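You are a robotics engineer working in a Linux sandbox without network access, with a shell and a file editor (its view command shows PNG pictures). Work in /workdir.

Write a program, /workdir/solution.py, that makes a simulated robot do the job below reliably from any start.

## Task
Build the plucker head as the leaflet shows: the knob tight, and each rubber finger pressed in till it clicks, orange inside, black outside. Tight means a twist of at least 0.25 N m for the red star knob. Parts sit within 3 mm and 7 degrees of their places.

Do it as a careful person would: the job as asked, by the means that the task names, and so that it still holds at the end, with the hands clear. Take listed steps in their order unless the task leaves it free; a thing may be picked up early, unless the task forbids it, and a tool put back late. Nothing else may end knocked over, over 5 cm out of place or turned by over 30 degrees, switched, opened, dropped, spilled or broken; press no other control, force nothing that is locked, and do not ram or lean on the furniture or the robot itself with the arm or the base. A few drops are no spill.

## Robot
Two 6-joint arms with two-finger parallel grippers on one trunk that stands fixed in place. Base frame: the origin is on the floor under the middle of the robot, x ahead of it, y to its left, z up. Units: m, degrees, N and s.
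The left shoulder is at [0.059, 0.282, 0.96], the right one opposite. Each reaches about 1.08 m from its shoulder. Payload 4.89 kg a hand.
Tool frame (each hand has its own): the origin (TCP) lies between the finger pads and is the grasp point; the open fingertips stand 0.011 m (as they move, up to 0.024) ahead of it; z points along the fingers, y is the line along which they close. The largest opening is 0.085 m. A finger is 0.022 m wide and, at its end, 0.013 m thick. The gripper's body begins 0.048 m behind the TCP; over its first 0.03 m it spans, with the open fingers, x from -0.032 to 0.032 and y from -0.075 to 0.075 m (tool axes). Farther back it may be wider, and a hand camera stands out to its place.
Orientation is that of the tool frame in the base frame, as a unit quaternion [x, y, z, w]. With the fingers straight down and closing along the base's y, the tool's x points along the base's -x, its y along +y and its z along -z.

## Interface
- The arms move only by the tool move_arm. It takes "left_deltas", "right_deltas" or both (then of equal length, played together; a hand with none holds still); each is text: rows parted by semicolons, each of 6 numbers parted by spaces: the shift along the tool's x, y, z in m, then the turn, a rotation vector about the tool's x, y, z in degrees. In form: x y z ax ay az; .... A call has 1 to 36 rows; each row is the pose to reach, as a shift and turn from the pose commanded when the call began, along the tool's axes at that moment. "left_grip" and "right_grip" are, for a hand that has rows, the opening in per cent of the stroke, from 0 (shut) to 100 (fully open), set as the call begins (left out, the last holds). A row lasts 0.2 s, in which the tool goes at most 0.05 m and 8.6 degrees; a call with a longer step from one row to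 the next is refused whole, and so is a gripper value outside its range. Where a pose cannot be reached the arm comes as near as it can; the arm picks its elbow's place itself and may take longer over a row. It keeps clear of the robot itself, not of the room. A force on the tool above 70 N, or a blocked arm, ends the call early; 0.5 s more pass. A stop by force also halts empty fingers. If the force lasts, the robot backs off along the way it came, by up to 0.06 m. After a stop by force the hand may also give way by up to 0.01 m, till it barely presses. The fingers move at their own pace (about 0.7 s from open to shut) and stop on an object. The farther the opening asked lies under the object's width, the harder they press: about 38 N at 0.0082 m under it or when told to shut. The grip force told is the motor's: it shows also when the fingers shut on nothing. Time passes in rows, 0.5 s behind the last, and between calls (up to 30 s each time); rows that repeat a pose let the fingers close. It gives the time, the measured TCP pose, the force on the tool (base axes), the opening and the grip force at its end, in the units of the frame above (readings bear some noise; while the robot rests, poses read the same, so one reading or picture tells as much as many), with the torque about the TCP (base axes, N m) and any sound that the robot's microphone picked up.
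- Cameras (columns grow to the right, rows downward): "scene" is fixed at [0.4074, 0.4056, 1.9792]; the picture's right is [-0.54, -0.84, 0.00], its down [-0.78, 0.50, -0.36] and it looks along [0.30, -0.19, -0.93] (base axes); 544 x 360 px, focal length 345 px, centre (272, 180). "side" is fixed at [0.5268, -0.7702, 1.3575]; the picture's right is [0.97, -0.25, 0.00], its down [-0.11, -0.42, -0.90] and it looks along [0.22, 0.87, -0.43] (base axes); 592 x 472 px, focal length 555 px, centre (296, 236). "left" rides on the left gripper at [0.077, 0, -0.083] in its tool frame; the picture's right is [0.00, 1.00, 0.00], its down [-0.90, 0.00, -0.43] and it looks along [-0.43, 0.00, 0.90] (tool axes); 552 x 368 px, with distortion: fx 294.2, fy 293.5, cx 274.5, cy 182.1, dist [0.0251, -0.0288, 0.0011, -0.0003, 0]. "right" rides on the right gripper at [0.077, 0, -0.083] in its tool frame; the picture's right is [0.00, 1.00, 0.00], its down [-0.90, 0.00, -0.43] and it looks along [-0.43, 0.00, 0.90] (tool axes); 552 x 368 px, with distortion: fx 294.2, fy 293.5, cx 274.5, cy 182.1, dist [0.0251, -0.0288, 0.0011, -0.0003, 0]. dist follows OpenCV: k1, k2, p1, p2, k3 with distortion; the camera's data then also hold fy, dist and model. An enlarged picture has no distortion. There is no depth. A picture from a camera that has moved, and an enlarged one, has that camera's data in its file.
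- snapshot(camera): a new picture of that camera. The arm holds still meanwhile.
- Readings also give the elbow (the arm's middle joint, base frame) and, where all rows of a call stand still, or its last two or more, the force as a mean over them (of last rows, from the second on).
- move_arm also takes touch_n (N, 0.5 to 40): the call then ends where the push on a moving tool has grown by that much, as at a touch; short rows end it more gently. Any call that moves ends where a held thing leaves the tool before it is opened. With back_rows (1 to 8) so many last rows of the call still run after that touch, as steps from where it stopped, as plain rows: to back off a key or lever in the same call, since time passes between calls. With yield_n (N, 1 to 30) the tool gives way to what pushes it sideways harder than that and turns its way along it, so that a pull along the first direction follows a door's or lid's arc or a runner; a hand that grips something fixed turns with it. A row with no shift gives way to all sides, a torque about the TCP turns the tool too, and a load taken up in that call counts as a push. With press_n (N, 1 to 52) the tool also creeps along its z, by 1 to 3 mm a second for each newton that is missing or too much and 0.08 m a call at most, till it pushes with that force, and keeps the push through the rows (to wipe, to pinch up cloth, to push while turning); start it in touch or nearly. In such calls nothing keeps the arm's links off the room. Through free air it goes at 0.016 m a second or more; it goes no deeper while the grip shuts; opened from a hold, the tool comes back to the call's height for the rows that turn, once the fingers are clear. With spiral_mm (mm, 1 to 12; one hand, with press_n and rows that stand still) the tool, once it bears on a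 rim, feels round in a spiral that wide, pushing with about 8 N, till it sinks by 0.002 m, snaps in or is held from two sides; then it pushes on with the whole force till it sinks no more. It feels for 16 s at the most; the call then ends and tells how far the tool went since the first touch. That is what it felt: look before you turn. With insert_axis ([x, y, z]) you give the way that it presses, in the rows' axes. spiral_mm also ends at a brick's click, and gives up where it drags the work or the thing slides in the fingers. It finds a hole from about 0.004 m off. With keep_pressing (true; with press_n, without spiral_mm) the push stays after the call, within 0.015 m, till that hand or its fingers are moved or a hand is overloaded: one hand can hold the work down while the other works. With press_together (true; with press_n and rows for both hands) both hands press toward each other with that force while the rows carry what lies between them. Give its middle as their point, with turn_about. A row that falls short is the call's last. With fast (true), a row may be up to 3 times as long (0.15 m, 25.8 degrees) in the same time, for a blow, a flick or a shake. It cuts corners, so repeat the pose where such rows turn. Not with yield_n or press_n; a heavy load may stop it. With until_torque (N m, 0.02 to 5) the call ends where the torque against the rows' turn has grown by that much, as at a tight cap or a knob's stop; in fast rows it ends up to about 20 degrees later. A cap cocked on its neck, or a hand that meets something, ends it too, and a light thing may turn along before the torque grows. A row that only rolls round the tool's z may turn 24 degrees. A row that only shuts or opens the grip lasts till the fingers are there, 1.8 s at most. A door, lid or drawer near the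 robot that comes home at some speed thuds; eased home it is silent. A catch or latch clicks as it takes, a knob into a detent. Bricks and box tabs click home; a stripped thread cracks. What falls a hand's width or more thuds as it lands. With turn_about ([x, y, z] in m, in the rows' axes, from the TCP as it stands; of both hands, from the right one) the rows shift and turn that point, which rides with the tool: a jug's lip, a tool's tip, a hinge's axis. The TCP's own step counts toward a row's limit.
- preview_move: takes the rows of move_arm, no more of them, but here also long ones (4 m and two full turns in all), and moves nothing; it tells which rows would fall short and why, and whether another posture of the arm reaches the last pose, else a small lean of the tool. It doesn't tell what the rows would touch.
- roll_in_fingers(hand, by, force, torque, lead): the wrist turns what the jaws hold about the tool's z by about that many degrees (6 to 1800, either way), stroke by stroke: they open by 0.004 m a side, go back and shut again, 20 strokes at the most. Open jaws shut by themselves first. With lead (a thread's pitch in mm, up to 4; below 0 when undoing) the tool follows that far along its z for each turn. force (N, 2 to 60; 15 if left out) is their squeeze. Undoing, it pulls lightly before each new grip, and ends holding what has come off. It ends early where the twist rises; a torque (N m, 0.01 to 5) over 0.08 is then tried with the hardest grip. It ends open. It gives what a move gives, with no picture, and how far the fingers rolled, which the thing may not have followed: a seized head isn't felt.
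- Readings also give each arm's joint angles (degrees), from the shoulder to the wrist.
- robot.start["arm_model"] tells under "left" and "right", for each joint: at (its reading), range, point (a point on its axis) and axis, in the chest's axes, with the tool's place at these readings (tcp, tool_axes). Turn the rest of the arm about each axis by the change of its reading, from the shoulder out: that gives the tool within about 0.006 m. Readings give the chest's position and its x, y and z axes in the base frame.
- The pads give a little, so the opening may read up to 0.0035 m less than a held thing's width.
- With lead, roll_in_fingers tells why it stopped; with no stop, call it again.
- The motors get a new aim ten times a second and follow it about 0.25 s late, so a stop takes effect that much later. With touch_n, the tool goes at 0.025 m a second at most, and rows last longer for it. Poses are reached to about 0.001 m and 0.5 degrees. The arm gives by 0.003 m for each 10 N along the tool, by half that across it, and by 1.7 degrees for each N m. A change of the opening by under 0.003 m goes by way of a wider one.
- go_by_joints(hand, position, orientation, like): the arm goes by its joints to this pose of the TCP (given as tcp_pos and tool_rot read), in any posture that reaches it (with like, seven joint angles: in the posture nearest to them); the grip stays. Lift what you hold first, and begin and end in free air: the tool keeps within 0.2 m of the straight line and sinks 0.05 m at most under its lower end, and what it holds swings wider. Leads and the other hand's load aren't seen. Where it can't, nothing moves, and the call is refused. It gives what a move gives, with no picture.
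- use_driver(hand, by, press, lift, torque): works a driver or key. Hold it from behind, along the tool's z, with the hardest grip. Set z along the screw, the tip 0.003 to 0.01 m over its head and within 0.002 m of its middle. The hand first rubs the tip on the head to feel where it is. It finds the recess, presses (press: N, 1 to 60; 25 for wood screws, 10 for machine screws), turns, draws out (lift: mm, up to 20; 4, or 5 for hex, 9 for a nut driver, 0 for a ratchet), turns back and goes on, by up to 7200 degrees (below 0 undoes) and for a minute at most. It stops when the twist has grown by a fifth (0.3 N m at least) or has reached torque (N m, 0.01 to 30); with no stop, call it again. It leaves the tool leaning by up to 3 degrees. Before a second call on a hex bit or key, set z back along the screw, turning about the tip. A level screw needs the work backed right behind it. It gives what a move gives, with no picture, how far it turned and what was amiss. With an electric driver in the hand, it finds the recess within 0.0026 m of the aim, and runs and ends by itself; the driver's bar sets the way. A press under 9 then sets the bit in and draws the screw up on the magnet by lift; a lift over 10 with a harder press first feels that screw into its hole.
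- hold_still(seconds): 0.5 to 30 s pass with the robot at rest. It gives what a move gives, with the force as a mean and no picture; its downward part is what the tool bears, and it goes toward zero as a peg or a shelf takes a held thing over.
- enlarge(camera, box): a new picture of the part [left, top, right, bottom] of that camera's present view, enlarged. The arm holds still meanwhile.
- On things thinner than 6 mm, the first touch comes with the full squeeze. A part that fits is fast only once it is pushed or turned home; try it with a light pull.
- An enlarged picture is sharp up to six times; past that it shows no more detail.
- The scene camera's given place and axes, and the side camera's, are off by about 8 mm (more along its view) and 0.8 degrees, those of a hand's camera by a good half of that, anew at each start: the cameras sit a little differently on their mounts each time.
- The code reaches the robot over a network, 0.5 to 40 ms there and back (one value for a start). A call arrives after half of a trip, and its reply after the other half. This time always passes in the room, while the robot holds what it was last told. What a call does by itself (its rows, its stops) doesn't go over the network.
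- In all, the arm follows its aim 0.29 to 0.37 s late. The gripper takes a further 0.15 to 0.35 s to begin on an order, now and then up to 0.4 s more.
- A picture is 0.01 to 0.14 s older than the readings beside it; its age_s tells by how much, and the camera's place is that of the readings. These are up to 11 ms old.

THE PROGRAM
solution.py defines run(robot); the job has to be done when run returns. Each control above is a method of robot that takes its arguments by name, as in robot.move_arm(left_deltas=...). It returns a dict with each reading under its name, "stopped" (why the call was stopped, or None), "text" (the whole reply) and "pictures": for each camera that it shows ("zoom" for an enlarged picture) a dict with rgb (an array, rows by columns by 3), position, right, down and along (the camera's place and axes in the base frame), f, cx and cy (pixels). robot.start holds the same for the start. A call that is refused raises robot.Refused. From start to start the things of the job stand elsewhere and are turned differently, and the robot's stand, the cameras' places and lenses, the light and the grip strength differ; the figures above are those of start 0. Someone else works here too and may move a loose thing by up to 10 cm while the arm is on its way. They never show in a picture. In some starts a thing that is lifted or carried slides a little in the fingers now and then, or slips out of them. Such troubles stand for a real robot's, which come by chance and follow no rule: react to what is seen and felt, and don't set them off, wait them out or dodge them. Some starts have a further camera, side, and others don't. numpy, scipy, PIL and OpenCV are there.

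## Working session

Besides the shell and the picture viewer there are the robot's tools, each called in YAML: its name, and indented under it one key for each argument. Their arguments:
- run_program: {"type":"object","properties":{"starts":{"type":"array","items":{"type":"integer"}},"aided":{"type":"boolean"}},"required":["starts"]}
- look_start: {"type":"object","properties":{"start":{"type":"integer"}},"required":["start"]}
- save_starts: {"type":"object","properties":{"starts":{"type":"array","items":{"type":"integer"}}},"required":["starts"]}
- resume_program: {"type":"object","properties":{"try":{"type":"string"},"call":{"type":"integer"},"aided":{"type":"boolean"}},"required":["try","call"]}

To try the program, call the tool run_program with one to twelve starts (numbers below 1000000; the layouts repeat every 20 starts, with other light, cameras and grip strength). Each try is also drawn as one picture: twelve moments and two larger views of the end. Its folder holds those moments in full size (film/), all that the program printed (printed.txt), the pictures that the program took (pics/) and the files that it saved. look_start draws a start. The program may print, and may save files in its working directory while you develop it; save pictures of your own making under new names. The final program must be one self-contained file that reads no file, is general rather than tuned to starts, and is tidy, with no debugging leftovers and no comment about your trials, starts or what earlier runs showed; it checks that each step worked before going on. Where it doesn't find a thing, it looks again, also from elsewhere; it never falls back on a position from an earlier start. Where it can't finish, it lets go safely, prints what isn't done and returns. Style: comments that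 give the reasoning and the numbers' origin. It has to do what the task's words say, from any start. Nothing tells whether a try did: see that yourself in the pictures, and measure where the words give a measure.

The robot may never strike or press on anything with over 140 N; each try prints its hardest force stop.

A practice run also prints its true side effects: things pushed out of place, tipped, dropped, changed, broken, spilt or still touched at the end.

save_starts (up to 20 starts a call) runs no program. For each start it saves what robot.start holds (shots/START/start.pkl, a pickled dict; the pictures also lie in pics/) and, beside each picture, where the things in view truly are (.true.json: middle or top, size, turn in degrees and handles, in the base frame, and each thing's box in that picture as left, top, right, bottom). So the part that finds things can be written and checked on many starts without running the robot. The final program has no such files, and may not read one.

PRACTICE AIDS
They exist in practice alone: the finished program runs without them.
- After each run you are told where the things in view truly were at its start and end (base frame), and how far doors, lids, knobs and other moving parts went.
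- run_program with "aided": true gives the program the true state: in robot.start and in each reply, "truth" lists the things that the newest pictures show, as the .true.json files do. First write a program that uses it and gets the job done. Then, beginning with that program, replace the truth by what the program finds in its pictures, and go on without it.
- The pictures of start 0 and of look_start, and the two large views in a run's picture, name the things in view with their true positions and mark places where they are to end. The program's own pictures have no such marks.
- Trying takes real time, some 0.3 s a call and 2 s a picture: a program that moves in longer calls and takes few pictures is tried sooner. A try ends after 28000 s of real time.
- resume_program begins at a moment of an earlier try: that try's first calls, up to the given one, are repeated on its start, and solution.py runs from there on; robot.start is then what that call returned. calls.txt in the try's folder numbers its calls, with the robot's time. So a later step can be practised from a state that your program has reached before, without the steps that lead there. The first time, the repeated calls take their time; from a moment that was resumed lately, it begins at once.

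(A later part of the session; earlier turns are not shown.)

run_program:
  starts: [19,59,77,17]

```text
start 19: the program ran to its end; ended at 1373 s after 441 calls; force stops 3, the hardest at 70 N; side effects: none; picture: runs/034_start19/film.png
truly, at the start (base frame, m): plucker hub middle [0.747, 0.02, 0.891], turned -90.0 degrees; blue seal ring middle [0.704, 0.521, 0.846], turned -148.0 degrees; white finger plate middle [0.832, 0.325, 0.859], turned -70.0 degrees; brass washer middle [0.648, 0.341, 0.849], turned -150.0 degrees; red star knob middle [0.63, 0.193, 0.853], turned 70.0 degrees; black rubber finger middle [0.751, -0.118, 0.888], turned 155.0 degrees; black rubber finger middle [0.624, -0.231, 0.888], turned 53.0 degrees; black rubber finger middle [0.625, -0.334, 0.888], turned -1.0 degrees; black rubber finger middle [0.67, -0.09, 0.888], turned 101.0 degrees; black rubber finger middle [0.825, -0.36, 0.894], turned 139.0 degrees; black rubber finger middle [0.816, -0.092, 0.888], turned 99.0 degrees; black rubber finger middle [0.857, 0.013, 0.888], turned 93.0 degrees; black rubber finger middle [0.824, -0.3, 0.894], turned -90.0 degrees; orange rubber finger middle [0.642, -0.158, 0.888], turned -80.0 degrees; orange rubber finger middle [0.634, -0.035, 0.888], turned 104.0 degrees; orange rubber finger middle [0.845, -0.476, 0.888], turned -43.0 degrees
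truly, at the end (base frame, m): plucker hub middle [0.747, 0.02, 0.891], turned -90.0 degrees; blue seal ring middle [0.747, 0.021, 0.882], turned 170.0 degrees; white finger plate middle [0.746, 0.02, 0.904], turned -90.0 degrees; brass washer middle [0.66, 0.344, 0.856], turned -150.0 degrees; red star knob middle [0.631, 0.194, 0.85], turned 74.0 degrees; black rubber finger middle [0.751, -0.118, 0.888], turned 155.0 degrees; black rubber finger middle [0.624, -0.231, 0.888], turned 53.0 degrees; black rubber finger middle [0.625, -0.334, 0.888], turned -1.0 degrees; black rubber finger middle [0.67, -0.09, 0.888], turned 101.0 degrees; black rubber finger middle [0.825, -0.36, 0.894], turned 139.0 degrees; black rubber finger middle [0.816, -0.092, 0.888], turned 99.0 degrees; black rubber finger middle [0.658, 0.14, 0.889], turned 92.0 degrees; black rubber finger middle [0.824, -0.3, 0.894], turned -90.0 degrees; orange rubber finger middle [0.642, -0.158, 0.888], turned -80.0 degrees; orange rubber finger middle [0.634, -0.035, 0.888], turned 104.0 degrees; orange rubber finger middle [0.845, -0.476, 0.888], turned -43.0 degrees
the washer part left the left hand
the washer part left the left hand
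the washer part left the left hand
the washer part left the left hand
the washer part left the left hand
the washer part left the left hand
the washer part left the left hand
Giving up after 7 tries. Not done: washer, knob, 4 orange finger(s), 8 black finger(s)

start 59: the program ran to its end; ended at 1186 s after 459 calls; force stops 0; side effects: none; picture: runs/034_start59/film.png
truly, at the start (base frame, m): plucker hub middle [0.747, 0.02, 0.891], turned -90.0 degrees; blue seal ring middle [0.704, 0.521, 0.846], turned -148.0 degrees; white finger plate middle [0.832, 0.325, 0.859], turned -70.0 degrees; brass washer middle [0.648, 0.341, 0.849], turned -150.0 degrees; red star knob middle [0.63, 0.193, 0.853], turned 70.0 degrees; black rubber finger middle [0.751, -0.118, 0.888], turned 155.0 degrees; black rubber finger middle [0.624, -0.231, 0.888], turned 53.0 degrees; black rubber finger middle [0.625, -0.334, 0.888], turned -1.0 degrees; black rubber finger middle [0.67, -0.09, 0.888], turned 101.0 degrees; black rubber finger middle [0.825, -0.36, 0.894], turned 139.0 degrees; black rubber finger middle [0.816, -0.092, 0.888], turned 99.0 degrees; black rubber finger middle [0.857, 0.013, 0.888], turned 93.0 degrees; black rubber finger middle [0.824, -0.3, 0.894], turned -90.0 degrees; orange rubber finger middle [0.642, -0.158, 0.888], turned -80.0 degrees; orange rubber finger middle [0.634, -0.035, 0.888], turned 104.0 degrees; orange rubber finger middle [0.845, -0.476, 0.888], turned -43.0 degrees
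truly, at the end (base frame, m): plucker hub middle [0.747, 0.02, 0.891], turned -90.0 degrees; blue seal ring middle [0.748, 0.02, 0.882], turned 168.0 degrees; white finger plate middle [0.746, 0.02, 0.903], turned -90.0 degrees; brass washer middle [0.747, 0.021, 0.923], turned 127.0 degrees; red star knob middle [0.747, 0.02, 0.938], turned 22.0 degrees; black rubber finger middle [0.776, -0.051, 0.939], turned 118.0 degrees; black rubber finger middle [0.818, -0.009, 0.939], turned 45.0 degrees; black rubber finger middle [0.717, -0.051, 0.939], turned 22.0 degrees; black rubber finger middle [0.717, 0.092, 0.939], turned 116.0 degrees; black rubber finger middle [0.675, -0.009, 0.939], turned 177.0 degrees; black rubber finger middle [0.818, 0.05, 0.939], turned 136.0 degrees; black rubber finger middle [0.776, 0.092, 0.939], turned 107.0 degrees; black rubber finger middle [0.675, 0.05, 0.939], turned -97.0 degrees; orange rubber finger middle [0.792, 0.021, 0.939], turned -65.0 degrees; orange rubber finger middle [0.746, 0.066, 0.939], turned 104.0 degrees; orange rubber finger middle [0.746, -0.026, 0.939], turned -5.0 degrees
The plucker head is built.

start 77: the program ran to its end; ended at 1317 s after 683 calls; force stops 0; side effects: plucker black4 on the floor; plucker black5 on the floor; picture: runs/034_start77/film.png
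truly, at the start (base frame, m): plucker hub middle [0.905, 0.212, 0.891], turned 110.0 degrees; blue seal ring middle [0.791, 0.559, 0.85], turned -91.0 degrees; white finger plate middle [0.933, 0.47, 0.859], turned -71.0 degrees; brass washer middle [0.863, 0.682, 0.844], turned -155.0 degrees; red star knob middle [0.768, 0.411, 0.855], turned -104.0 degrees; black rubber finger middle [0.8, -0.03, 0.894], turned -90.0 degrees; black rubber finger middle [0.739, -0.018, 0.888], turned -160.0 degrees; black rubber finger middle [0.785, 0.041, 0.888], turned -7.0 degrees; black rubber finger middle [0.875, 0.04, 0.888], turned -179.0 degrees; black rubber finger middle [0.912, -0.294, 0.889], turned -170.0 degrees; black rubber finger middle [0.742, -0.085, 0.888], turned -52.0 degrees; black rubber finger middle [0.922, 0.061, 0.888], turned -98.0 degrees; black rubber finger middle [0.808, -0.288, 0.888], turned -145.0 degrees; orange rubber finger middle [0.725, -0.147, 0.888], turned 173.0 degrees; orange rubber finger middle [0.739, -0.285, 0.888], turned 58.0 degrees; orange rubber finger middle [0.725, -0.199, 0.888], turned -146.0 degrees
truly, at the end (base frame, m): plucker hub middle [0.905, 0.212, 0.891], turned 110.0 degrees; blue seal ring middle [0.905, 0.212, 0.882], turned -121.0 degrees; white finger plate middle [0.904, 0.212, 0.903], turned -70.0 degrees; brass washer middle [0.904, 0.212, 0.923], turned 167.0 degrees; red star knob middle [0.905, 0.212, 0.938], turned 158.0 degrees; black rubber finger middle [0.902, 0.135, 0.939], turned -45.0 degrees; black rubber finger middle [0.907, 0.289, 0.939], turned -92.0 degrees; black rubber finger middle [0.828, 0.215, 0.939], turned 0.0 degrees; black rubber finger middle [0.826, 1.098, 0.011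], turned -141.0 degrees; black rubber finger middle [0.298, -0.041, 0.011], turned -72.0 degrees; black rubber finger middle [0.981, 0.209, 0.939], turned -40.0 degrees; black rubber finger middle [0.961, 0.265, 0.939], turned 173.0 degrees; black rubber finger middle [0.848, 0.16, 0.939], turned -100.0 degrees; orange rubber finger middle [0.889, 0.255, 0.939], turned -157.0 degrees; orange rubber finger middle [0.948, 0.228, 0.939], turned 96.0 degrees; orange rubber finger middle [0.92, 0.169, 0.939], turned -117.0 degrees
the black part left the left hand
no black finger is to be seen
no black finger is to be seen
no black finger is to be seen
no black finger is to be seen
no black finger is to be seen
no black finger is to be seen
no black finger is to be seen
Giving up after 7 tries. Not done: 2 black finger(s)

start 17: the program ran to its end; ended at 1094 s after 536 calls; force stops 0; side effects: plucker black5 on the floor; plucker amber4 on the floor; picture: runs/034_start17/film.png
truly, at the start (base frame, m): plucker hub middle [0.905, 0.212, 0.891], turned 110.0 degrees; blue seal ring middle [0.791, 0.559, 0.85], turned -91.0 degrees; white finger plate middle [0.933, 0.47, 0.859], turned -71.0 degrees; brass washer middle [0.863, 0.682, 0.844], turned -155.0 degrees; red star knob middle [0.768, 0.411, 0.855], turned -104.0 degrees; black rubber finger middle [0.8, -0.03, 0.894], turned -90.0 degrees; black rubber finger middle [0.739, -0.018, 0.888], turned -160.0 degrees; black rubber finger middle [0.785, 0.041, 0.888], turned -7.0 degrees; black rubber finger middle [0.875, 0.04, 0.888], turned -179.0 degrees; black rubber finger middle [0.912, -0.294, 0.889], turned -170.0 degrees; black rubber finger middle [0.742, -0.085, 0.888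], turned -52.0 degrees; black rubber finger middle [0.922, 0.061, 0.888], turned -98.0 degrees; black rubber finger middle [0.808, -0.288, 0.888], turned -145.0 degrees; orange rubber finger middle [0.725, -0.147, 0.888], turned 173.0 degrees; orange rubber finger middle [0.739, -0.285, 0.888], turned 58.0 degrees; orange rubber finger middle [0.725, -0.199, 0.888], turned -146.0 degrees
truly, at the end (base frame, m): plucker hub middle [0.905, 0.212, 0.891], turned 110.0 degrees; blue seal ring middle [0.905, 0.212, 0.882], turned -121.0 degrees; white finger plate middle [0.904, 0.212, 0.903], turned -70.0 degrees; brass washer middle [0.904, 0.212, 0.923], turned 159.0 degrees; red star knob middle [0.905, 0.212, 0.938], turned 162.0 degrees; black rubber finger middle [0.8, -0.03, 0.894], turned -90.0 degrees; black rubber finger middle [0.739, -0.018, 0.888], turned -160.0 degrees; black rubber finger middle [0.785, 0.041, 0.888], turned -7.0 degrees; black rubber finger middle [0.875, 0.04, 0.888], turned -179.0 degrees; black rubber finger middle [0.657, 0.096, 0.011], turned 136.0 degrees; black rubber finger middle [0.742, -0.085, 0.888], turned -52.0 degrees; black rubber finger middle [0.922, 0.061, 0.888], turned -98.0 degrees; black rubber finger middle [0.808, -0.288, 0.888], turned -145.0 degrees; orange rubber finger middle [0.889, 0.256, 0.939], turned -157.0 degrees; orange rubber finger middle [0.948, 0.228, 0.939], turned 91.0 degrees; orange rubber finger middle [0.92, 0.169, 0.939], turned -102.0 degrees
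the left arm cannot reach the place of the orange part
the left arm cannot reach the place of the orange part
no orange finger is to be seen
no orange finger is to be seen
no orange finger is to be seen
no orange finger is to be seen
no orange finger is to be seen
Giving up after 7 tries. Not done: 1 orange finger(s), 8 black finger(s)
```

```bash
cd /workdir && cat lg.sh lf.sh; ./lg.sh 034_start77 | grep -v "guess" | awk '$1+0>380 || /MISHAP/' | cut -c1-170 | grep -v "^ *black \[\|^ *orange \[" | head -120
```

```text
#!/bin/bash
# lg.sh run [from to] : notes only
grep -v "   \. \|guess\|rough" runs/$1/log.txt | awk -v a=${2:-0} -v b=${3:-99999} '{if ($1+0>0) t=$1+0; if (t>=a && t<=b) print}' | cut -c1-170
#!/bin/bash
# lf.sh run from to : everything
grep -v "guess" runs/$1/log.txt | awk -v a=${2:-0} -v b=${3:-99999} '{if ($1+0>0) t=$1+0; if (t>=a && t<=b) print}' | sed "s/'insert_axis[^]]*\]//; s/'left_grip'/g/; s/'right_grip'/g/; s/\(\.[0-9][0-9]\)[0-9]\{5,\}/\1/g" | cut -c1-${4:-200}
 393.1 calibrate right 0.87 plate [903.7 213.2 888.5] tilt 0.2 yaw 20.3 [ 0.8  -2.63  3.99] [-0.16  0.3  -0.18]
 419.6 tray [893.75 472.62   0.  ] [271.03 289.98] 1.33
 419.6 fingers 
 462.8 closer orange [ 927.4 -272.1  854.2] tilt 94.1 yaw -49.9 
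 462.8 pairs [(0, 0, 3.5, 3.5), (1, 3, 1.3, 1.5), (2, 2, 0.6, 0.6), (3, 1, 3.2, 74.7)]
 462.8 CHOICE orange [ 738.6 -283.8  839.5] tilt 0.3 yaw -0.0 -> orange [947.2 229.2 890.3] tilt 0.0 yaw 0.0 left 37.50 None
 479.4 last look left orange [ 739.2 -284.6  840. ] tilt 0.3 yaw -0.0 0.84 [ 0.44 -0.55  0.44] cost 1.80
 487.1 lifted [-0.04 -0.09 -0.04]
 488.6 in hand orange as is 0.87 opening 18.30
 488.6 delivery left orange [947.2 229.2 890.3] tilt 0.0 yaw 0.0 cost 0.00 spin 24
 492.4 in hand orange as is 0.33 opening 18.30
 492.4      taken 0.00 0.90 [ 1.49  1.19 -0.52] [-0.09 -0.64  0.47]
 498.1 fed orange [948.9 229.3 890. ] tilt 1.0 yaw 36.9 [ 1.64  0.07 -0.39] True
 500.7 pairs [(0, 2, 1.4, 1.7), (1, 0, 1.0, 1.0), (2, 1, 3.6, 81.6)]
 500.7 CHOICE orange [ 724.2 -145.2  839.5] tilt 0.1 yaw 0.0 -> orange [888.4 256.3 890.6] tilt 0.0 yaw 0.0 left 15.00 None
 506.0 last look left orange [ 724.4 -145.7  840.1] tilt 0.2 yaw -0.0 0.91 [ 0.09 -0.52  0.57] cost 0.70
 512.7 lifted [-0.1   0.03 -0.25]
 514.4 in hand orange as is 0.86 opening 18.80
 514.4 delivery left orange [888.4 256.3 890.6] tilt 0.0 yaw 0.0 cost 0.00 spin 24
 517.7 in hand orange as is 0.46 opening 18.80
 517.7      taken 0.00 0.83 [ 1.12  0.85 -0.65] [-0.02 -1.27  0.02]
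 524.4 fed orange [887.7 256.3 890.3] tilt 0.2 yaw 29.7 [-0.67 -0.02 -0.38] True
 527.0 pairs [(0, 1, 1.4, 1.4), (1, 0, 3.6, 81.6)]
 527.0 CHOICE orange [ 724.6 -197.5  839.5] tilt 0.1 yaw -0.0 -> orange [920.1 170.4 890.3] tilt 0.0 yaw 0.0 left 22.50 None
 532.1 last look left orange [ 725.  -198.1  840.2] tilt 0.2 yaw -0.0 0.92 [ 0.34 -0.51  0.67] cost 0.80
 538.7 lifted [-0.06  0.33 -0.37]
 540.4 in hand orange as is 0.83 opening 18.30
 540.4 delivery left orange [920.1 170.4 890.3] tilt 0.0 yaw 0.0 cost 0.00 spin 23
 544.5 in hand orange as is 0.45 opening 18.30
 544.5      taken 0.00 0.84 [ 1.86  0.6  -0.94] [-0.08 -1.14  0.23]
 551.8 fed orange [920.9 169.7 889.7] tilt 0.5 yaw 29.6 [ 0.78 -0.74 -0.58] True
 554.3 pairs [(0, 0, 3.6, 81.6)]
 554.3 ASIDE black [ 911.2 -292.7  837.9] tilt 0.8 yaw 0.0 right 15.00 0.28
 564.9 last look right black [ 911.5 -293.1  838.9] tilt 0.7 yaw 0.0 0.89 [ 0.29 -0.28  0.98] cost 0.30
 571.4 lifted [-0.29 -0.12 -0.11]
 573.1 in hand black as is 0.88 opening 18.00
 573.1 delivery right black [690.  153.6 840. ] tilt 0.0 yaw 0.0 cost 0.00 spin 28
 579.0 in hand black as is 0.72 opening 18.00
 579.0      taken 0.00 0.86 [0.72 0.61 0.59] [ 0.26 -0.92 -0.48]
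 588.7 pairs [(0, 0, 3.6, 3.6)]
 588.7 CHOICE orange [ 927.7 -272.2  855.5] tilt 94.6 yaw -50.6 -> orange [861.3 197.5 890.6] tilt 0.0 yaw 0.0 left 7.50 None
 594.2 last look right orange [ 928.1 -272.7  855.2] tilt 94.3 yaw -51.0 0.92 [ 0.2  -0.75 -0.06] cost 3.10
 601.3 lifted [-0.18  0.02 -0.01]
 603.0 in hand orange as is 0.33 opening 22.10
 603.0      taken 0.00 0.77 [ 0.12  0.05 -1.08] [ 0.1  -1.1   1.28]
 603.0      taken 8.00 0.79 [ 0.37 -0.24 -1.47] [ 0.03 -1.29  1.32]
 603.0 handover cost 0.90 [ 0.81 -0.07  1.08] [ 0.77  0.63 -0.06] [0.   0.82 0.57]
 608.0 in hand orange as is 0.18 opening 22.10
 608.0      taken 0.00 0.79 [-1.61  0.14  0.58] [-0.03 -0.11 -0.37]
 625.6 in hand orange as is 0.29 opening 18.10
 625.6      taken 0.00 0.82 [ 2.   -0.25 -0.25] [-0.52 -0.95  0.44]
 625.6 delivery left orange [861.3 197.5 890.6] tilt 0.0 yaw 0.0 cost 0.50 spin 23
 628.3 in hand orange as is 0.19 opening 18.10
 628.3      taken 0.00 0.81 [-0.6   1.34 -0.55] [-0.35  0.29  0.3 ]
 635.3 fed orange [861.4 197.2 890.1] tilt 0.5 yaw 111.8 [ 0.08 -0.32 -0.49] True
 637.7 pairs [(0, 2, 0.2, 0.2), (1, 6, 2.3, 2.4), (2, 7, 3.5, 3.5), (3, 4, 4.1, 4.1), (4, 5, 3.7, 3.7), (5, 1, 2.8, 2.8), (6, 0, 15.5, 15.5), (7, 3, 0.1, 0.1)]
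 637.7 CHOICE black [921.4  62.1 838.3] tilt 0.2 yaw 0.0 -> black [960.6 265.4 890.4] tilt 0.0 yaw 0.0 left 37.50 None
 644.1 last look left black [920.7  61.8 839.8] tilt 0.5 yaw 0.0 0.59 [-0.47 -0.15  1.5 ] cost 3.00
 651.7 lifted [-0.17  0.24 -0.34]
 653.4 in hand black as is 0.67 opening 18.30
 653.4      taken 0.00 0.88 [ 2.47  0.32 -0.51] [ 0.33 -1.53 -1.78]
 653.4 delivery left black [960.6 265.4 890.4] tilt 0.0 yaw 0.0 cost 10.00 spin 15
 658.0 in hand black as is 0.46 opening 18.30
 658.0      taken 0.00 0.88 [-1.48  1.11 -0.27] [ 0.04  1.22 -0.2 ]
 665.0 fed black [961.9 263.3 889.6] tilt 1.0 yaw -88.4 [ 1.34 -2.12 -0.73] True
 667.6 pairs [(0, 1, 0.2, 0.2), (1, 5, 2.3, 2.4), (2, 6, 3.5, 3.5), (3, 3, 4.1, 4.1), (4, 4, 3.7, 3.7), (5, 0, 2.8, 2.8), (6, 2, 0.1, 0.1)]
 667.6 CHOICE black [ 807.9 -286.4  838. ] tilt 0.4 yaw 0.0 -> black [847.9 161.3 890.6] tilt 0.0 yaw 0.0 right 37.50 None
 678.9 last look right black [ 808.  -286.7  839.7] tilt 0.3 yaw 0.0 0.89 [ 0.15 -0.25  1.65] cost 1.80
 685.7 lifted [-0.3   0.03 -0.19]
 687.4 in hand black as is 0.57 opening 18.40
 687.4      taken 0.00 0.85 [ 0.54 -1.5  -0.07] [ 0.33 -0.84 -1.78]
 687.4 delivery right black [847.9 161.3 890.6] tilt 0.0 yaw 0.0 cost 1.30 spin 30
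 690.6 in hand black as is 0.32 opening 18.40
 690.6      taken 0.00 0.85 [0.22 1.64 0.13] [-0.03 -0.86  0.11]
 697.5 fed black [847.9 161.2 890.3] tilt 0.8 yaw 46.5 [-0.   -0.09 -0.32] True
 700.0 pairs [(0, 1, 0.2, 0.2), (1, 4, 2.3, 2.4), (2, 5, 3.5, 3.5), (3, 0, 2.8, 2.8), (4, 3, 3.7, 3.7), (5, 2, 0.1, 0.1)]
 700.0 CHOICE black [800.3 -28.6 845.2] tilt 0.3 yaw -0.0 -> black [901.3 136.7 890.3] tilt 0.0 yaw 0.0 left 22.50 None
 714.7 last look left black [800.1 -29.2 845.9] tilt 0.3 yaw -0.0 0.92 [-0.16 -0.59  0.64] cost 0.60
 721.2 lifted [-0.07 -0.2  -0.19]
 722.9 in hand black as is 0.87 opening 18.30
 722.9 delivery left black [901.3 136.7 890.3] tilt 0.0 yaw 0.0 cost 2.60 spin 27
 725.1 in hand black as is 0.38 opening 18.30
 725.1      taken 0.00 0.85 [ 0.71  1.35 -0.1 ] [ 0.02 -0.66 -0.07]
 730.7 fed black [901.7 136.2 890.3] tilt 0.6 yaw 45.3 [ 0.41 -0.48  0.03] True
 733.7 pairs [(0, 1, 0.2, 0.2), (1, 4, 3.5, 3.6), (2, 3, 2.3, 2.3), (3, 0, 2.8, 2.8), (4, 2, 0.1, 0.1)]
 733.7 CHOICE black [741.9 -83.6 838.3] tilt 0.2 yaw 0.0 -> black [980.9 210.3 890.2] tilt 0.0 yaw 0.0 left 30.00 None
 740.4 last look left black [742.  -84.2 839.3] tilt 0.2 yaw 0.0 0.89 [ 0.1  -0.62  1.  ] cost 1.20
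 746.9 lifted [-0.21  0.04 -0.41]
 748.6 in hand black as is 0.68 opening 18.30
 748.6      taken 0.00 0.89 [ 0.08 -1.36  0.63] [ 0.5  -1.03 -1.99]
 748.6 delivery left black [980.9 210.3 890.2] tilt 0.0 yaw 0.0 cost 1.90 spin 20
 751.5 in hand black as is 0.17 opening 18.10
 751.5      taken 0.00 0.90 [ 0.71  1.32 -3.01] [-0.41 -0.07  1.6 ]
 759.9 fed black [982.  209.6 889.7] tilt 0.9 yaw 15.1 [ 1.05 -0.73 -0.43] True
 763.2 pairs [(0, 1, 0.2, 0.2), (1, 3, 2.3, 2.3), (2, 0, 2.8, 2.8), (3, 2, 0.1, 0.1)]
 763.2 CHOICE black [738.9 -16.6 838.5] tilt 0.2 yaw 0.0 -> black [907.3 290.  890.6] tilt 0.0 yaw 0.0 left 22.50 None
 769.1 last look left black [738.9 -17.1 839.5] tilt 0.4 yaw 0.0 0.78 [ 0.09 -0.58  1.03] cost 0.60
 775.6 lifted [ 0.05  0.11 -0.13]
 777.3 in hand black as is 0.83 opening 18.40
 777.3 delivery left black [907.3 290.  890.6] tilt 0.0 yaw 0.0 cost 1.30 spin 30
 780.1 in hand black as is 0.70 opening 18.40
 780.1      taken 0.00 0.83 [0.84 1.14 0.31] [ 0.23 -1.04 -0.65]
 780.1      taken 0.00 0.85 [0.85 1.14 0.31] [ 0.07 -1.01 -1.1 ]
 788.0 fed black [906.6 290.6 890.1] tilt 0.7 yaw 68.6 [-0.66  0.64 -0.56] True
 790.6 pairs [(0, 0, 0.2, 0.2), (1, 2, 2.3, 2.3), (2, 1, 0.1, 0.1)]
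 790.6 CHOICE black [874.8  41.4 838.2] tilt 0.4 yaw 0.0 -> black [956.3 157.  890.1] tilt 0.0 yaw 0.0 left 30.00 None
 795.9 last look left black [875.4  41.  839.2] tilt 0.3 yaw 0.0 0.88 [ 0.52 -0.44  0.95] cost 1.10
 803.6 lifted [ 0.16  0.05 -0.3 ]
 805.5 MISHAP the black part left the left hand
 834.2 tray [893.78 472.94   0.  ] [270.68 290.63] 1.12
 834.2 fingers 
 877.5 closer black [910.1  21.1 852.7] tilt 93.4 yaw 63.6 
 877.5 pairs [(0, 1, 0.1, 0.1), (1, 0, 500.0, 500.0)]
 877.5 CHOICE black [785.2  42.4 838.7] tilt 0.4 yaw 0.0 -> black [827.6 216.4 890.8] tilt 0.0 yaw 0.0 left 7.50 None
 888.2 last look left black [785.4  42.  839.4] tilt 0.3 yaw 0.0 0.88 [ 0.13 -0.38  0.68] cost 0.10
 895.7 lifted [ 0.05  0.16 -0.12]
 897.4 in hand black as is 0.85 opening 18.00
 897.4 delivery left black [827.6 216.4 890.8] tilt 0.0 yaw 0.0 cost 0.00 spin 23
 900.5 in hand black as is 0.84 opening 18.00
 907.2 fed black [827.6 215.6 889.8] tilt 0.3 yaw 7.2 [-0.05 -0.76 -1.  ] True
```

```bash
cd /workdir && ./lg.sh 034_start17 | grep -v "guess" | awk '$1+0>380 || /MISHAP/' | cut -c1-170 | grep -v "^ *black \[\|^ *orange \[" | head -90
```

```text
 388.4 calibrate right 0.87 plate [904.  212.1 888.1] tilt 0.1 yaw 19.9 [-0.14  0.44  1.49] [-0.4  -0.37 -0.18]
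 415.2 tray [894.   470.33   0.  ] [270.29 290.34] 1.40
 415.2 fingers 
 459.5 closer orange [ 927.9 -274.1  854.5] tilt 93.9 yaw -50.2 
 459.5 pairs [(0, 0, 3.5, 3.5), (1, 3, 1.3, 1.5), (2, 2, 0.6, 0.6), (3, 1, 3.3, 76.6)]
 459.5 CHOICE orange [ 738.7 -286.1  839.5] tilt 0.2 yaw 0.0 -> orange [947.2 227.4 890. ] tilt 0.0 yaw 0.0 left 37.50 None
 474.9 last look left orange [ 739.3 -286.4  839.7] tilt 0.5 yaw 0.0 0.85 [ 0.43 -0.21  0.22] cost 1.80
 481.7 lifted [ 0.37  0.   -0.43]
 483.1 in hand orange as is 0.79 opening 19.00
 483.1      taken 0.00 0.90 [ 0.7  -0.24 -0.37] [-0.25 -0.88  1.38]
 483.1 delivery left orange [947.2 227.4 890. ] tilt 0.0 yaw 0.0 cost 0.00 spin 23
 488.1 in hand orange as is 0.56 opening 18.40
 488.1      taken 0.00 0.90 [-0.73 -0.85 -0.81] [ 0.23  0.33 -1.24]
 496.6 fed orange [949.6 227.9 889.3] tilt 1.5 yaw 30.2 [ 2.39  0.52 -0.67] True
 499.1 pairs [(0, 2, 1.5, 1.8), (1, 0, 1.0, 1.1), (2, 1, 3.6, 81.7)]
 499.1 CHOICE orange [ 724.7 -199.5  839.4] tilt 0.2 yaw -0.0 -> orange [919.8 168.8 889.9] tilt 0.0 yaw 0.0 left 22.50 None
 504.4 last look left orange [ 724.8 -200.   839.5] tilt 0.2 yaw -0.0 0.91 [-0.15 -0.32  0.12] cost 1.20
 511.1 lifted [-0.02 -0.07 -0.79]
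 512.8 in hand orange as is 0.70 opening 18.40
 512.8      taken 0.00 0.85 [ 0.42 -0.27 -0.54] [-0.27 -1.25  0.76]
 512.8 delivery left orange [919.8 168.8 889.9] tilt 0.0 yaw 0.0 cost 0.00 spin 23
 515.9 in hand orange as is 0.80 opening 18.40
 522.5 fed orange [920.7 168.6 890.1] tilt 1.0 yaw 44.1 [ 0.9  -0.12  0.21] True
 524.9 pairs [(0, 0, 1.0, 1.1), (1, 1, 3.6, 81.7)]
 524.9 CHOICE orange [ 724.4 -147.2  839.2] tilt 0.1 yaw 0.0 -> orange [888.6 254.9 890.1] tilt 0.0 yaw 0.0 left 15.00 None
 529.4 last look left orange [ 724.5 -147.5  839.6] tilt 0.2 yaw 0.0 0.91 [-0.04 -0.23  0.46] cost 0.80
 536.0 lifted [ 0.09  0.05 -0.48]
 537.7 in hand orange as is 0.82 opening 18.60
 537.7 delivery left orange [888.6 254.9 890.1] tilt 0.0 yaw 0.0 cost 0.00 spin 24
 541.0 in hand orange as is 0.65 opening 18.60
 541.0      taken 0.00 0.79 [ 0.12  1.33 -0.09] [-1.08 -0.55  1.96]
 548.1 fed orange [888.9 255.5 889.8] tilt 0.5 yaw 28.6 [ 0.34  0.6  -0.24] True
 550.5 pairs [(0, 0, 3.6, 81.7)]
 550.5 ASIDE black [ 911.1 -294.6  838.3] tilt 0.7 yaw 0.0 right 15.00 0.28
 559.5 last look right black [ 911.7 -293.9  839.2] tilt 0.6 yaw 0.0 0.89 [0.52 0.82 0.87] cost 0.30
 566.2 lifted [-0.08 -0.19 -0.59]
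 567.9 in hand black as is 0.88 opening 18.10
 567.9 delivery right black [690.  151.8 840. ] tilt 0.0 yaw 0.0 cost 0.00 spin 28
 574.1 in hand black as is 0.88 opening 18.10
 583.7 pairs [(0, 0, 3.6, 3.6)]
 583.7 CHOICE orange [ 929.1 -273.3  854.3] tilt 94.6 yaw -50.8 -> orange [861.1 196.2 890. ] tilt 0.0 yaw 0.0 left 7.50 None
 589.3 last look right orange [ 929.8 -273.4  854.5] tilt 94.1 yaw -51.1 0.92 [ 0.53 -0.28  0.58] cost 3.20
 596.3 lifted [ 0.28  0.1  -0.31]
 598.0 in hand orange as is 0.74 opening 22.00
 598.0      taken 0.00 0.77 [-0.19  0.78 -0.23] [ 0.01 -0.08  0.16]
 598.0 handover cost 0.90 [ 0.81 -0.07  1.09] [ 0.76  0.65 -0.06] [-0.    0.82  0.57]
 602.8 in hand orange as is 0.76 opening 22.00
 619.5 in hand orange as is 0.66 opening 17.90
 619.5      taken 0.00 0.75 [ 0.74 -1.39  0.5 ] [-0.11 -1.77  0.1 ]
 619.5      taken 0.00 0.79 [ 2.38 -3.25  0.84] [ 0.01 -6.75  0.13]
 619.5 delivery left orange [861.1 196.2 890. ] tilt 0.0 yaw 0.0 cost inf spin 0
 619.5 MISHAP the left arm cannot reach the place of the orange part
 619.5 delivery left orange [780.  301.8 840. ] tilt 0.0 yaw 0.0 cost 0.00 spin 24
 630.0 in hand orange as is 0.79 opening 17.90
 669.1 tray [894.07 470.56   0.  ] [270.33 291.  ] 1.74
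 669.1 fingers 
 669.1 pairs [(0, 0, 0.4, 0.4)]
 669.1 CHOICE orange [777.8 302.2 840.4] tilt 0.4 yaw -0.0 -> orange [861.1 196.2 890. ] tilt 0.0 yaw 0.0 left 7.50 None
 695.5 last look left orange [777.  302.4 840.7] tilt 0.5 yaw -0.0 0.90 [-0.95  0.25  0.28] cost 0.10
 702.1 lifted [-0.4   0.1  -0.11]
 703.8 in hand orange as is 0.61 opening 18.10
 703.8      taken 0.00 0.80 [ 0.38  0.21 -0.66] [-0.47 -1.27  0.36]
 703.8      taken 0.00 0.82 [ 2.24  0.11 -1.6 ] [-0.24 -6.14  0.21]
 703.8 delivery left orange [861.1 196.2 890. ] tilt 0.0 yaw 0.0 cost inf spin 0
 703.8 MISHAP the left arm cannot reach the place of the orange part
 703.8 delivery left orange [780.  301.8 840. ] tilt 0.0 yaw 0.0 cost 0.00 spin 24
 715.4 in hand orange as is 0.74 opening 18.10
 715.4      taken 0.00 0.77 [ 0.35 -0.01 -0.07] [-0.13 -1.22  0.  ]
 753.9 tray [893.2  471.59   0.  ] [268.67 290.45] 1.17
 753.9 fingers 
 789.3 closer orange [784.5 321.7 854.8] tilt 94.6 yaw 1.1 
 789.3 pairs [(0, 0, 62.4, 62.4)]
 789.3 LAY OUT orange [783.9 321.5 854.9] tilt 94.4 yaw 1.1 left 6.06 [ 0.09  0.26 -0.96]
 801.3 last look left orange [783.1 321.6 855.4] tilt 94.5 yaw 1.3 0.89 [-0.76  0.28  0.49] cost 6.10
 809.3 lifted [-0.26 -0.1  -0.47]
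 811.0 in hand orange as is 0.87 opening 26.40
 849.3 tray [893.61 470.23   0.  ] [271.01 291.  ] 1.74
 849.3 fingers 
 849.3 MISHAP no orange finger is to be seen
 893.2 tray [893.73 470.26   0.  ] [270.04 290.32] 1.30
 893.2 fingers 
 893.2 MISHAP no orange finger is to be seen
 938.5 tray [894.17 470.32   0.  ] [269.88 289.82] 1.27
 938.5 fingers 
 968.7 closer black [1008.3  507.4  885.7] tilt 124.1 yaw -11.0
 968.7 MISHAP no orange finger is to be seen
1002.9 tray [893.72 470.83   0.  ] [270.45 290.04] 1.15
1002.9 fingers 
1035.4 closer black [1008.6  785.1  845.6] tilt 45.0 yaw -128.1
1035.4 MISHAP no orange finger is to be seen
```

```bash
cd /workdir && ./lg.sh 034_start77 905 1050 | head -50; ./lf.sh 034_start77 795 812 180
```

```text
 907.2 fed black [827.6 215.6 889.8] tilt 0.3 yaw 7.2 [-0.05 -0.76 -1.  ] True
 909.6 pairs [(0, 0, 500.0, 500.0)]
 909.6 LAY OUT black [909.7  21.5 854.4] tilt 94.1 yaw 63.1 right 5.78 [ 0.27  0.52 -0.81]
 920.6 last look right black [909.5  21.1 855.1] tilt 93.9 yaw 63.5 0.92 [-0.47 -0.23  0.89] cost 5.80
 927.6 lifted [-0.03  0.04 -0.23]
 929.3 in hand black as is 0.45 opening 26.30
 929.3      taken 0.00 0.50 [-0.96  0.36 -0.38] [0.17 0.19 1.41]
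 929.3      taken 0.00 0.55 [-0.33  1.65 -0.71] [0.03 1.13 1.56]
 966.5 tray [893.75 472.7    0.  ] [270.1  290.19] 1.17
 966.5 fingers 
      black [1041.6  775.1  835.2] tilt 37.3 yaw -150.0 0.59 
      black [998.1 238.8 942. ] tilt 129.6 yaw -18.6 0.50
 990.9 closer black [1041.6  775.1  835.2] tilt 37.3 yaw -150.0
1006.1 closer black [998.1 238.8 942. ] tilt 129.6 yaw -18.6
1006.1 MISHAP no black finger is to be seen
1041.5 tray [893.5  472.71   0.  ] [270.5  289.79] 1.17
1041.5 fingers 
      black [997.7 515.6 892.1] tilt 124.2 yaw -15.9 0.53
 795.9    . l n=3  p=[869.8  41.8 972.8] F=[0.1 0.4 0.2] T=[0.05, 0.04, 0.0] o=33.9  
 795.9 last look left black [875.4  41.  839.2] tilt 0.3 yaw 0.0 0.88 [ 0.52 -0.44  0.95] cost 1.10
 797.1    . l n=2  p=[871.2  43.  972.8] F=[-0.3  0.7  0.7] T=[0.01, -0.01, 0.0] o=33.9  
 798.2    . l n=2  p=[871.   41.7 973. ] F=[ 0.2 -0.7 -0.2] T=[-0.02, 0.01, -0.01] o=33.9  
 800.8    . l n=7 {'touch_n': 6} p=[871.3  41.8 929.7] F=[-0.3  0.5  0.4] T=[-0.05, 0.0, 0.02] o=33.9  
 802.1    . l n=1 {g: 0.0} p=[871.3  41.8 929.8] F=[ 0.  -0.1  0.1] T=[0.03, -0.03, 0.02] o=18.4  
 803.6    . l n=4  p=[871.3  41.4 947.3] F=[ 0.2  0.  -0.3] T=[0.02, 0.0, 0.01] o=16.7  
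 803.6 lifted [ 0.16  0.05 -0.3 ]
 805.5    . l n=5  p=[ 872.    41.4 1112.6] F=[ 0.  -0.8  0.2] T=[0.01, 0.02, 0.0] o=0.1 stopped in row 5 (left hand): the held thing left the tool; the commanded pose is now the m
 805.5 MISHAP the black part left the left hand
 806.8    . l n=1 {g: 14.23} p=[ 872.1   41.4 1112.5] F=[-0.2 -0.4 -0. ] T=[-0.01, -0.04, -0.02] o=12.0  
 808.0    . r n=1 {g: 49.76} p=[ 451.1 -550.7 1152.4] F=[-0.2 -0.1  0.1] T=[-0.01, 0.01, 0.0] o=42.4  
 810.4    . l n=8 {g: 99.99} p=[ 609.7   33.2 1106.2] F=[-0.5 -0.1  0.4] T=[0.01, 0.03, -0.01] o=85.5  
```

View /workdir/runs/034_start77/film.png

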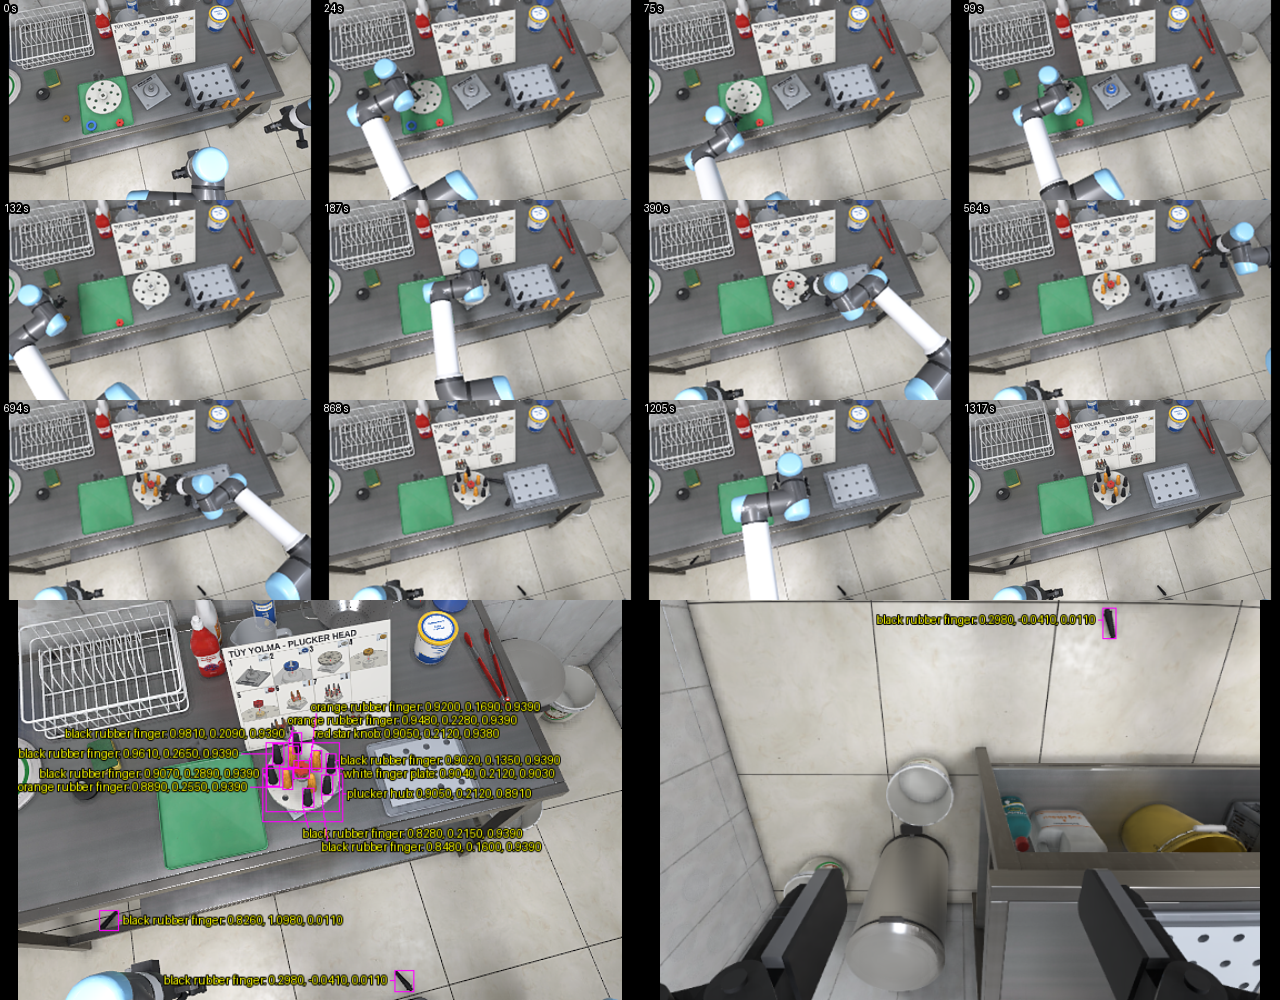

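View /workdir/runs/034_start17/film.png

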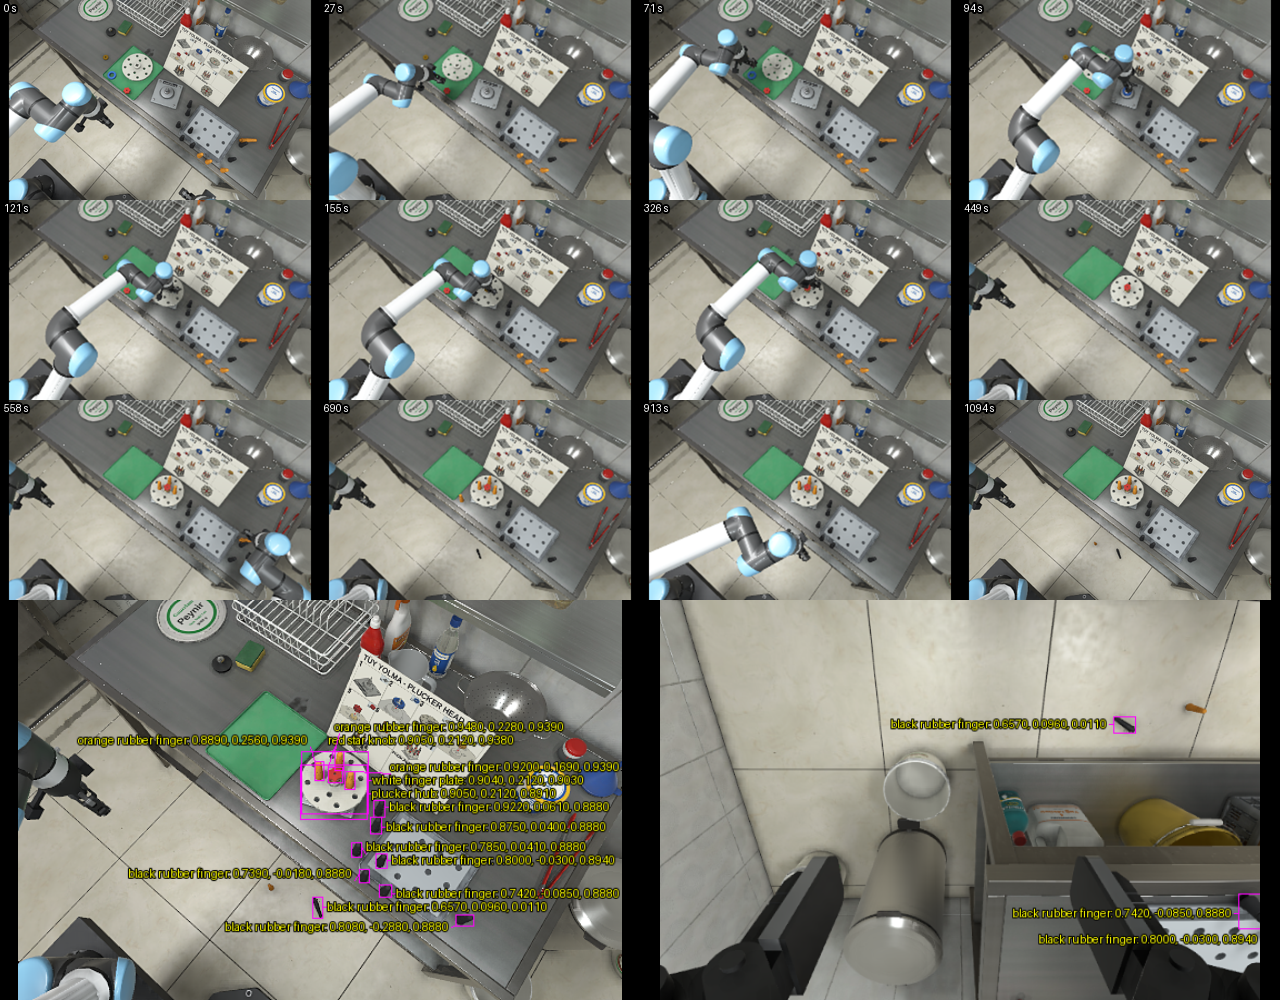

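```bash
cd /workdir && grep -n "hold tray" -B4 -A22 runs/034_start19/log.txt | cut -c1-150 | sed "s/'insert_axis[^]]*\]//" | head -34; echo ......; grep "pull p=" runs/034_start59/log.txt | cut -c1-110 | head -24; grep -c "pull p=" runs/034_start19/log.txt; grep "70 N (" runs/034_start19/log.txt | cut -c1-220
```

```text
157- 165.1    . l n=1 {'left_grip': 0.0} p=[648.5 341.7 871.1] F=[-0.2 -0.  -0. ] T=[0.01, 0.01, 0.02] o=35.9  
158- 166.4    . l n=3  p=[648.2 341.6 874.8] F=[-0.4  0.1 -3. ] T=[0.06, 0.13, -0.03] o=35.9  
159- 166.4 lifted [-0.4   0.13 -2.97]
160- 167.4    . l n=2  p=[649.2 341.  872.2] F=[ 0.8  0.4 -3.1] T=[-0.01, 0.0, -0.15] o=35.9  
161: 167.4 hold tray 15.77 [0.76 0.27 0.84] [ 0.16  0.62 -0.77]
162- 172.2    . r n=20 {'right_grip': 0.0} p=[677.  184.3 991.5] F=[0.9 0.6 0. ] T=[0.0, -0.04, 0.01] o=0.0  
163- 174.3    . r n=7  p=[765.3 267.9 897.7] F=[-0.4 -0.2  0.1] T=[0.01, 0.0, -0.01] o=0.0  
164- 176.6    . r n=8 {'touch_n': 4} p=[766.6 268.5 871. ] F=[0.5 0.6 0.6] T=[0.01, 0.04, 0.03] o=0.0 stopped in row 8 (right hand): the force on the 
165- 179.6    . r n=12 {'press_n': 45, 'keep_pressing': True, } p=[766.2 267.6 870. ] F=[-5.6 -2.7 34.8] T=[0.0
166- 180.7    . l n=2  p=[649.4 341.2 871.1] F=[ 5.5  0.5 -8.9] T=[0.03, -0.1, -0.04] o=35.9  
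167- 201.2    . l n=0 pull p=[649.4 341.1 871.5] F=[ 4.1  0.7 -7.9] T=[0.02, -0.07, -0.05] o=35.9  
168- 202.2    . l n=2  p=[649.4 341.1 871.5] F=[ 3.7  0.3 -7.6] T=[0.01, -0.07, -0.02] o=35.9  
169- 222.8    . l n=0 pull p=[649.1 341.1 871.9] F=[ 4.   0.7 -7.3] T=[0.04, -0.08, -0.02] o=35.9  
170- 223.8    . l n=2  p=[649.1 341.1 871.9] F=[ 3.4  0.2 -6.8] T=[0.01, -0.08, -0.03] o=35.9  
171- 244.3    . l n=0 pull p=[649.1 341.  872.2] F=[ 3.7  0.6 -6.6] T=[0.07, -0.1, -0.05] o=35.9  
172- 245.4    . l n=2  p=[649.1 341.  872.2] F=[ 4.8 -0.3 -5.1] T=[0.0, -0.05, -0.03] o=35.9  
173- 265.9    . l n=0 pull p=[649.3 341.2 872.6] F=[ 3.5  0.5 -5.8] T=[-0.03, -0.05, -0.02] o=35.9  
174- 266.9    . l n=2  p=[649.3 341.2 872.6] F=[ 2.9  0.7 -4.4] T=[0.02, -0.05, -0.03] o=35.9  
175- 287.4    . l n=0 pull p=[649.3 341.2 872.9] F=[ 3.4  0.4 -5.2] T=[0.03, -0.03, 0.0] o=35.9  
176- 288.5    . l n=2  p=[649.3 341.2 872.9] F=[ 4.   1.  -7.6] T=[0.03, -0.08, -0.01] o=35.9  
177- 309.0    . l n=0 pull p=[649.2 341.  873.3] F=[ 3.6  0.8 -7.7] T=[0.01, -0.08, -0.01] o=35.9  
178- 310.1    . l n=2  p=[649.2 341.  873.4] F=[ 3.6  1.  -7.2] T=[-0.01, -0.09, -0.02] o=35.9  
179- 330.6    . l n=0 pull p=[649.3 341.  873.7] F=[ 0.9  0.  -6.2] T=[0.01, -0.03, -0.03] o=35.9  
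180- 331.6    . l n=2  p=[649.2 341.  873.7] F=[ 2.5  0.9 -7. ] T=[0.03, -0.06, -0.06] o=35.9  
181- 352.1    . l n=0 pull p=[649.1 341.  873.8] F=[ 2.7  0.5 -6.2] T=[0.02, -0.06, 0.02] o=35.9  
182- 353.2    . l n=2  p=[649.1 341.  873.8] F=[ 3.2  0.3 -6.5] T=[0.01, -0.1, 0.0] o=35.9  
183- 373.7    . l n=0 pull p=[649.1 341.  874.1] F=[ 2.9  0.6 -6.3] T=[0.04, -0.06, 0.03] o=35.9  
--
280- 551.5    . l n=1 {'left_grip': 0.0} p=[651.9 341.8 873.8] F=[-0.2  0.   0.2] T=[-0.02, 0.01, 0.04] o=35.6  ['stops so far: 1, the hardest at 70 N
281- 552.8    . l n=3  p=[651.7 341.3 878. ] F=[-0.1  0.  -3. ] T=[-0.01, 0.05, 0.0] o=35.6  ['stops so far: 1, the hardest at 70 N']
282- 552.8 lifted [-0.07  0.   -3.03]
283- 553.9    . l n=2  p=[651.7 342.  874.4] F=[-0.6  0.1 -3.2] T=[0.01, 0.07, -0.05] o=35.6  ['stops so far: 1, the hardest at 70 N']
284: 553.9 hold tray 14.97 [0.77 0.27 0.84] [ 0.16  0.62 -0.77]
285- 558.6    . r n=20 {'right_grip': 0.0} p=[678.9 185.8 985.3] F=[ 0.5 -0.1  0.3] T=[0.05, 0.01, 0.0] o=0.2  ['stops so far: 1, the hardest at 70 N'
......
 189.0    . l n=0 pull p=[648.6 341.3 870.9] F=[  4.2   0.8 -10.2] T=[-0.02, -0.04, 0.05] o=36.1  
 210.4    . l n=0 pull p=[648.6 341.3 871.4] F=[ 3.5  0.8 -8.2] T=[0.03, 0.0, 0.01] o=36.1  
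 231.9    . l n=0 pull p=[648.6 341.4 871.7] F=[ 3.3  0.7 -7.3] T=[0.02, -0.06, 0.03] o=36.1  
 253.4    . l n=0 pull p=[648.6 341.4 872. ] F=[ 3.   0.7 -6.6] T=[0.02, -0.04, 0.01] o=36.1  
 274.9    . l n=0 pull p=[648.7 341.4 872.4] F=[ 2.7  0.6 -5.8] T=[0.0, -0.04, 0.03] o=36.1  
 296.4    . l n=0 pull p=[648.7 341.4 872.7] F=[ 2.9  0.8 -6.2] T=[0.01, -0.05, 0.03] o=36.1  
 317.9    . l n=0 pull p=[648.8 341.1 872.8] F=[ 2.8  0.8 -5.6] T=[0.05, -0.05, 0.02] o=36.1  
 339.4    . l n=0 pull p=[648.8 341.1 873.1] F=[ 3.   0.9 -6.2] T=[0.01, -0.05, 0.02] o=36.1  
 360.9    . l n=0 pull p=[648.7 341.2 873.6] F=[ 3.   0.9 -6.2] T=[0.07, -0.1, 0.03] o=36.1  
 382.3    . l n=0 pull p=[648.7 341.2 874.1] F=[ 3.6  1.  -8.3] T=[0.04, -0.12, 0.0] o=36.1  
 403.8    . l n=0 pull p=[648.7 341.  874.4] F=[ 3.   0.9 -6.1] T=[0.02, -0.04, 0.01] o=36.1  
 425.3    . l n=0 pull p=[648.7 341.  874.7] F=[ 2.8  0.8 -5.5] T=[0.0, -0.06, 0.03] o=36.1  
 446.8    . l n=0 pull p=[648.7 340.7 875. ] F=[ 3.   1.  -6.3] T=[-0.01, -0.09, -0.04] o=36.1  
 468.3    . l n=0 pull p=[648.7 340.6 875.3] F=[ 3.   1.  -6.1] T=[0.04, -0.11, 0.01] o=36.1  
 489.8    . l n=0 pull p=[648.5 340.6 875.8] F=[ 3.5  0.9 -8.4] T=[-0.01, -0.16, -0.03] o=36.1  
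 511.3    . l n=0 pull p=[647.7 340.9 877.2] F=[ 1.4  0.5 -3.5] T=[0.0, -0.01, 0.03] o=36.1  
 533.6    . l n=0 pull p=[648.9 340.6 877.6] F=[ 0.   0.  -0.7] T=[0.0, 0.0, -0.02] o=36.1  
 536.1    . l n=0 pull p=[649.4 341.1 879.9] F=[-0.  -0.1 -0.7] T=[-0.02, 0.03, -0.01] o=36.1  
 538.6    . l n=0 pull p=[649.3 340.6 881.6] F=[-0.1 -0.1 -0.7] T=[0.02, 0.02, 0.03] o=36.1  
38
 492.0    . l n=0 pull p=[649.2 340.9 882. ] F=[ 2.3  0.5 -5.5] T=[-0.11, 0.15, -0.04] o=0.0 stopped (left hand): the force on the tool passed its limit at 70 N (the readings are from after the stop); the commanded pose 
 977.0    . l n=0 pull p=[651.7 338.5 885.6] F=[-2.6 -0.7 -0.7] T=[0.12, -0.11, -0.04] o=16.4 stopped (left hand): the force on the tool passed its limit at 70 N (the readings are from after the stop); the commanded pose
1358.2    . l n=0 pull p=[652.8 335.  884.4] F=[-2.7 -1.1 -2.3] T=[-0.06, -0.03, -0.01] o=0.0 stopped (left hand): the force on the tool passed its limit at 70 N (the readings are from after the stop); the commanded pose
```

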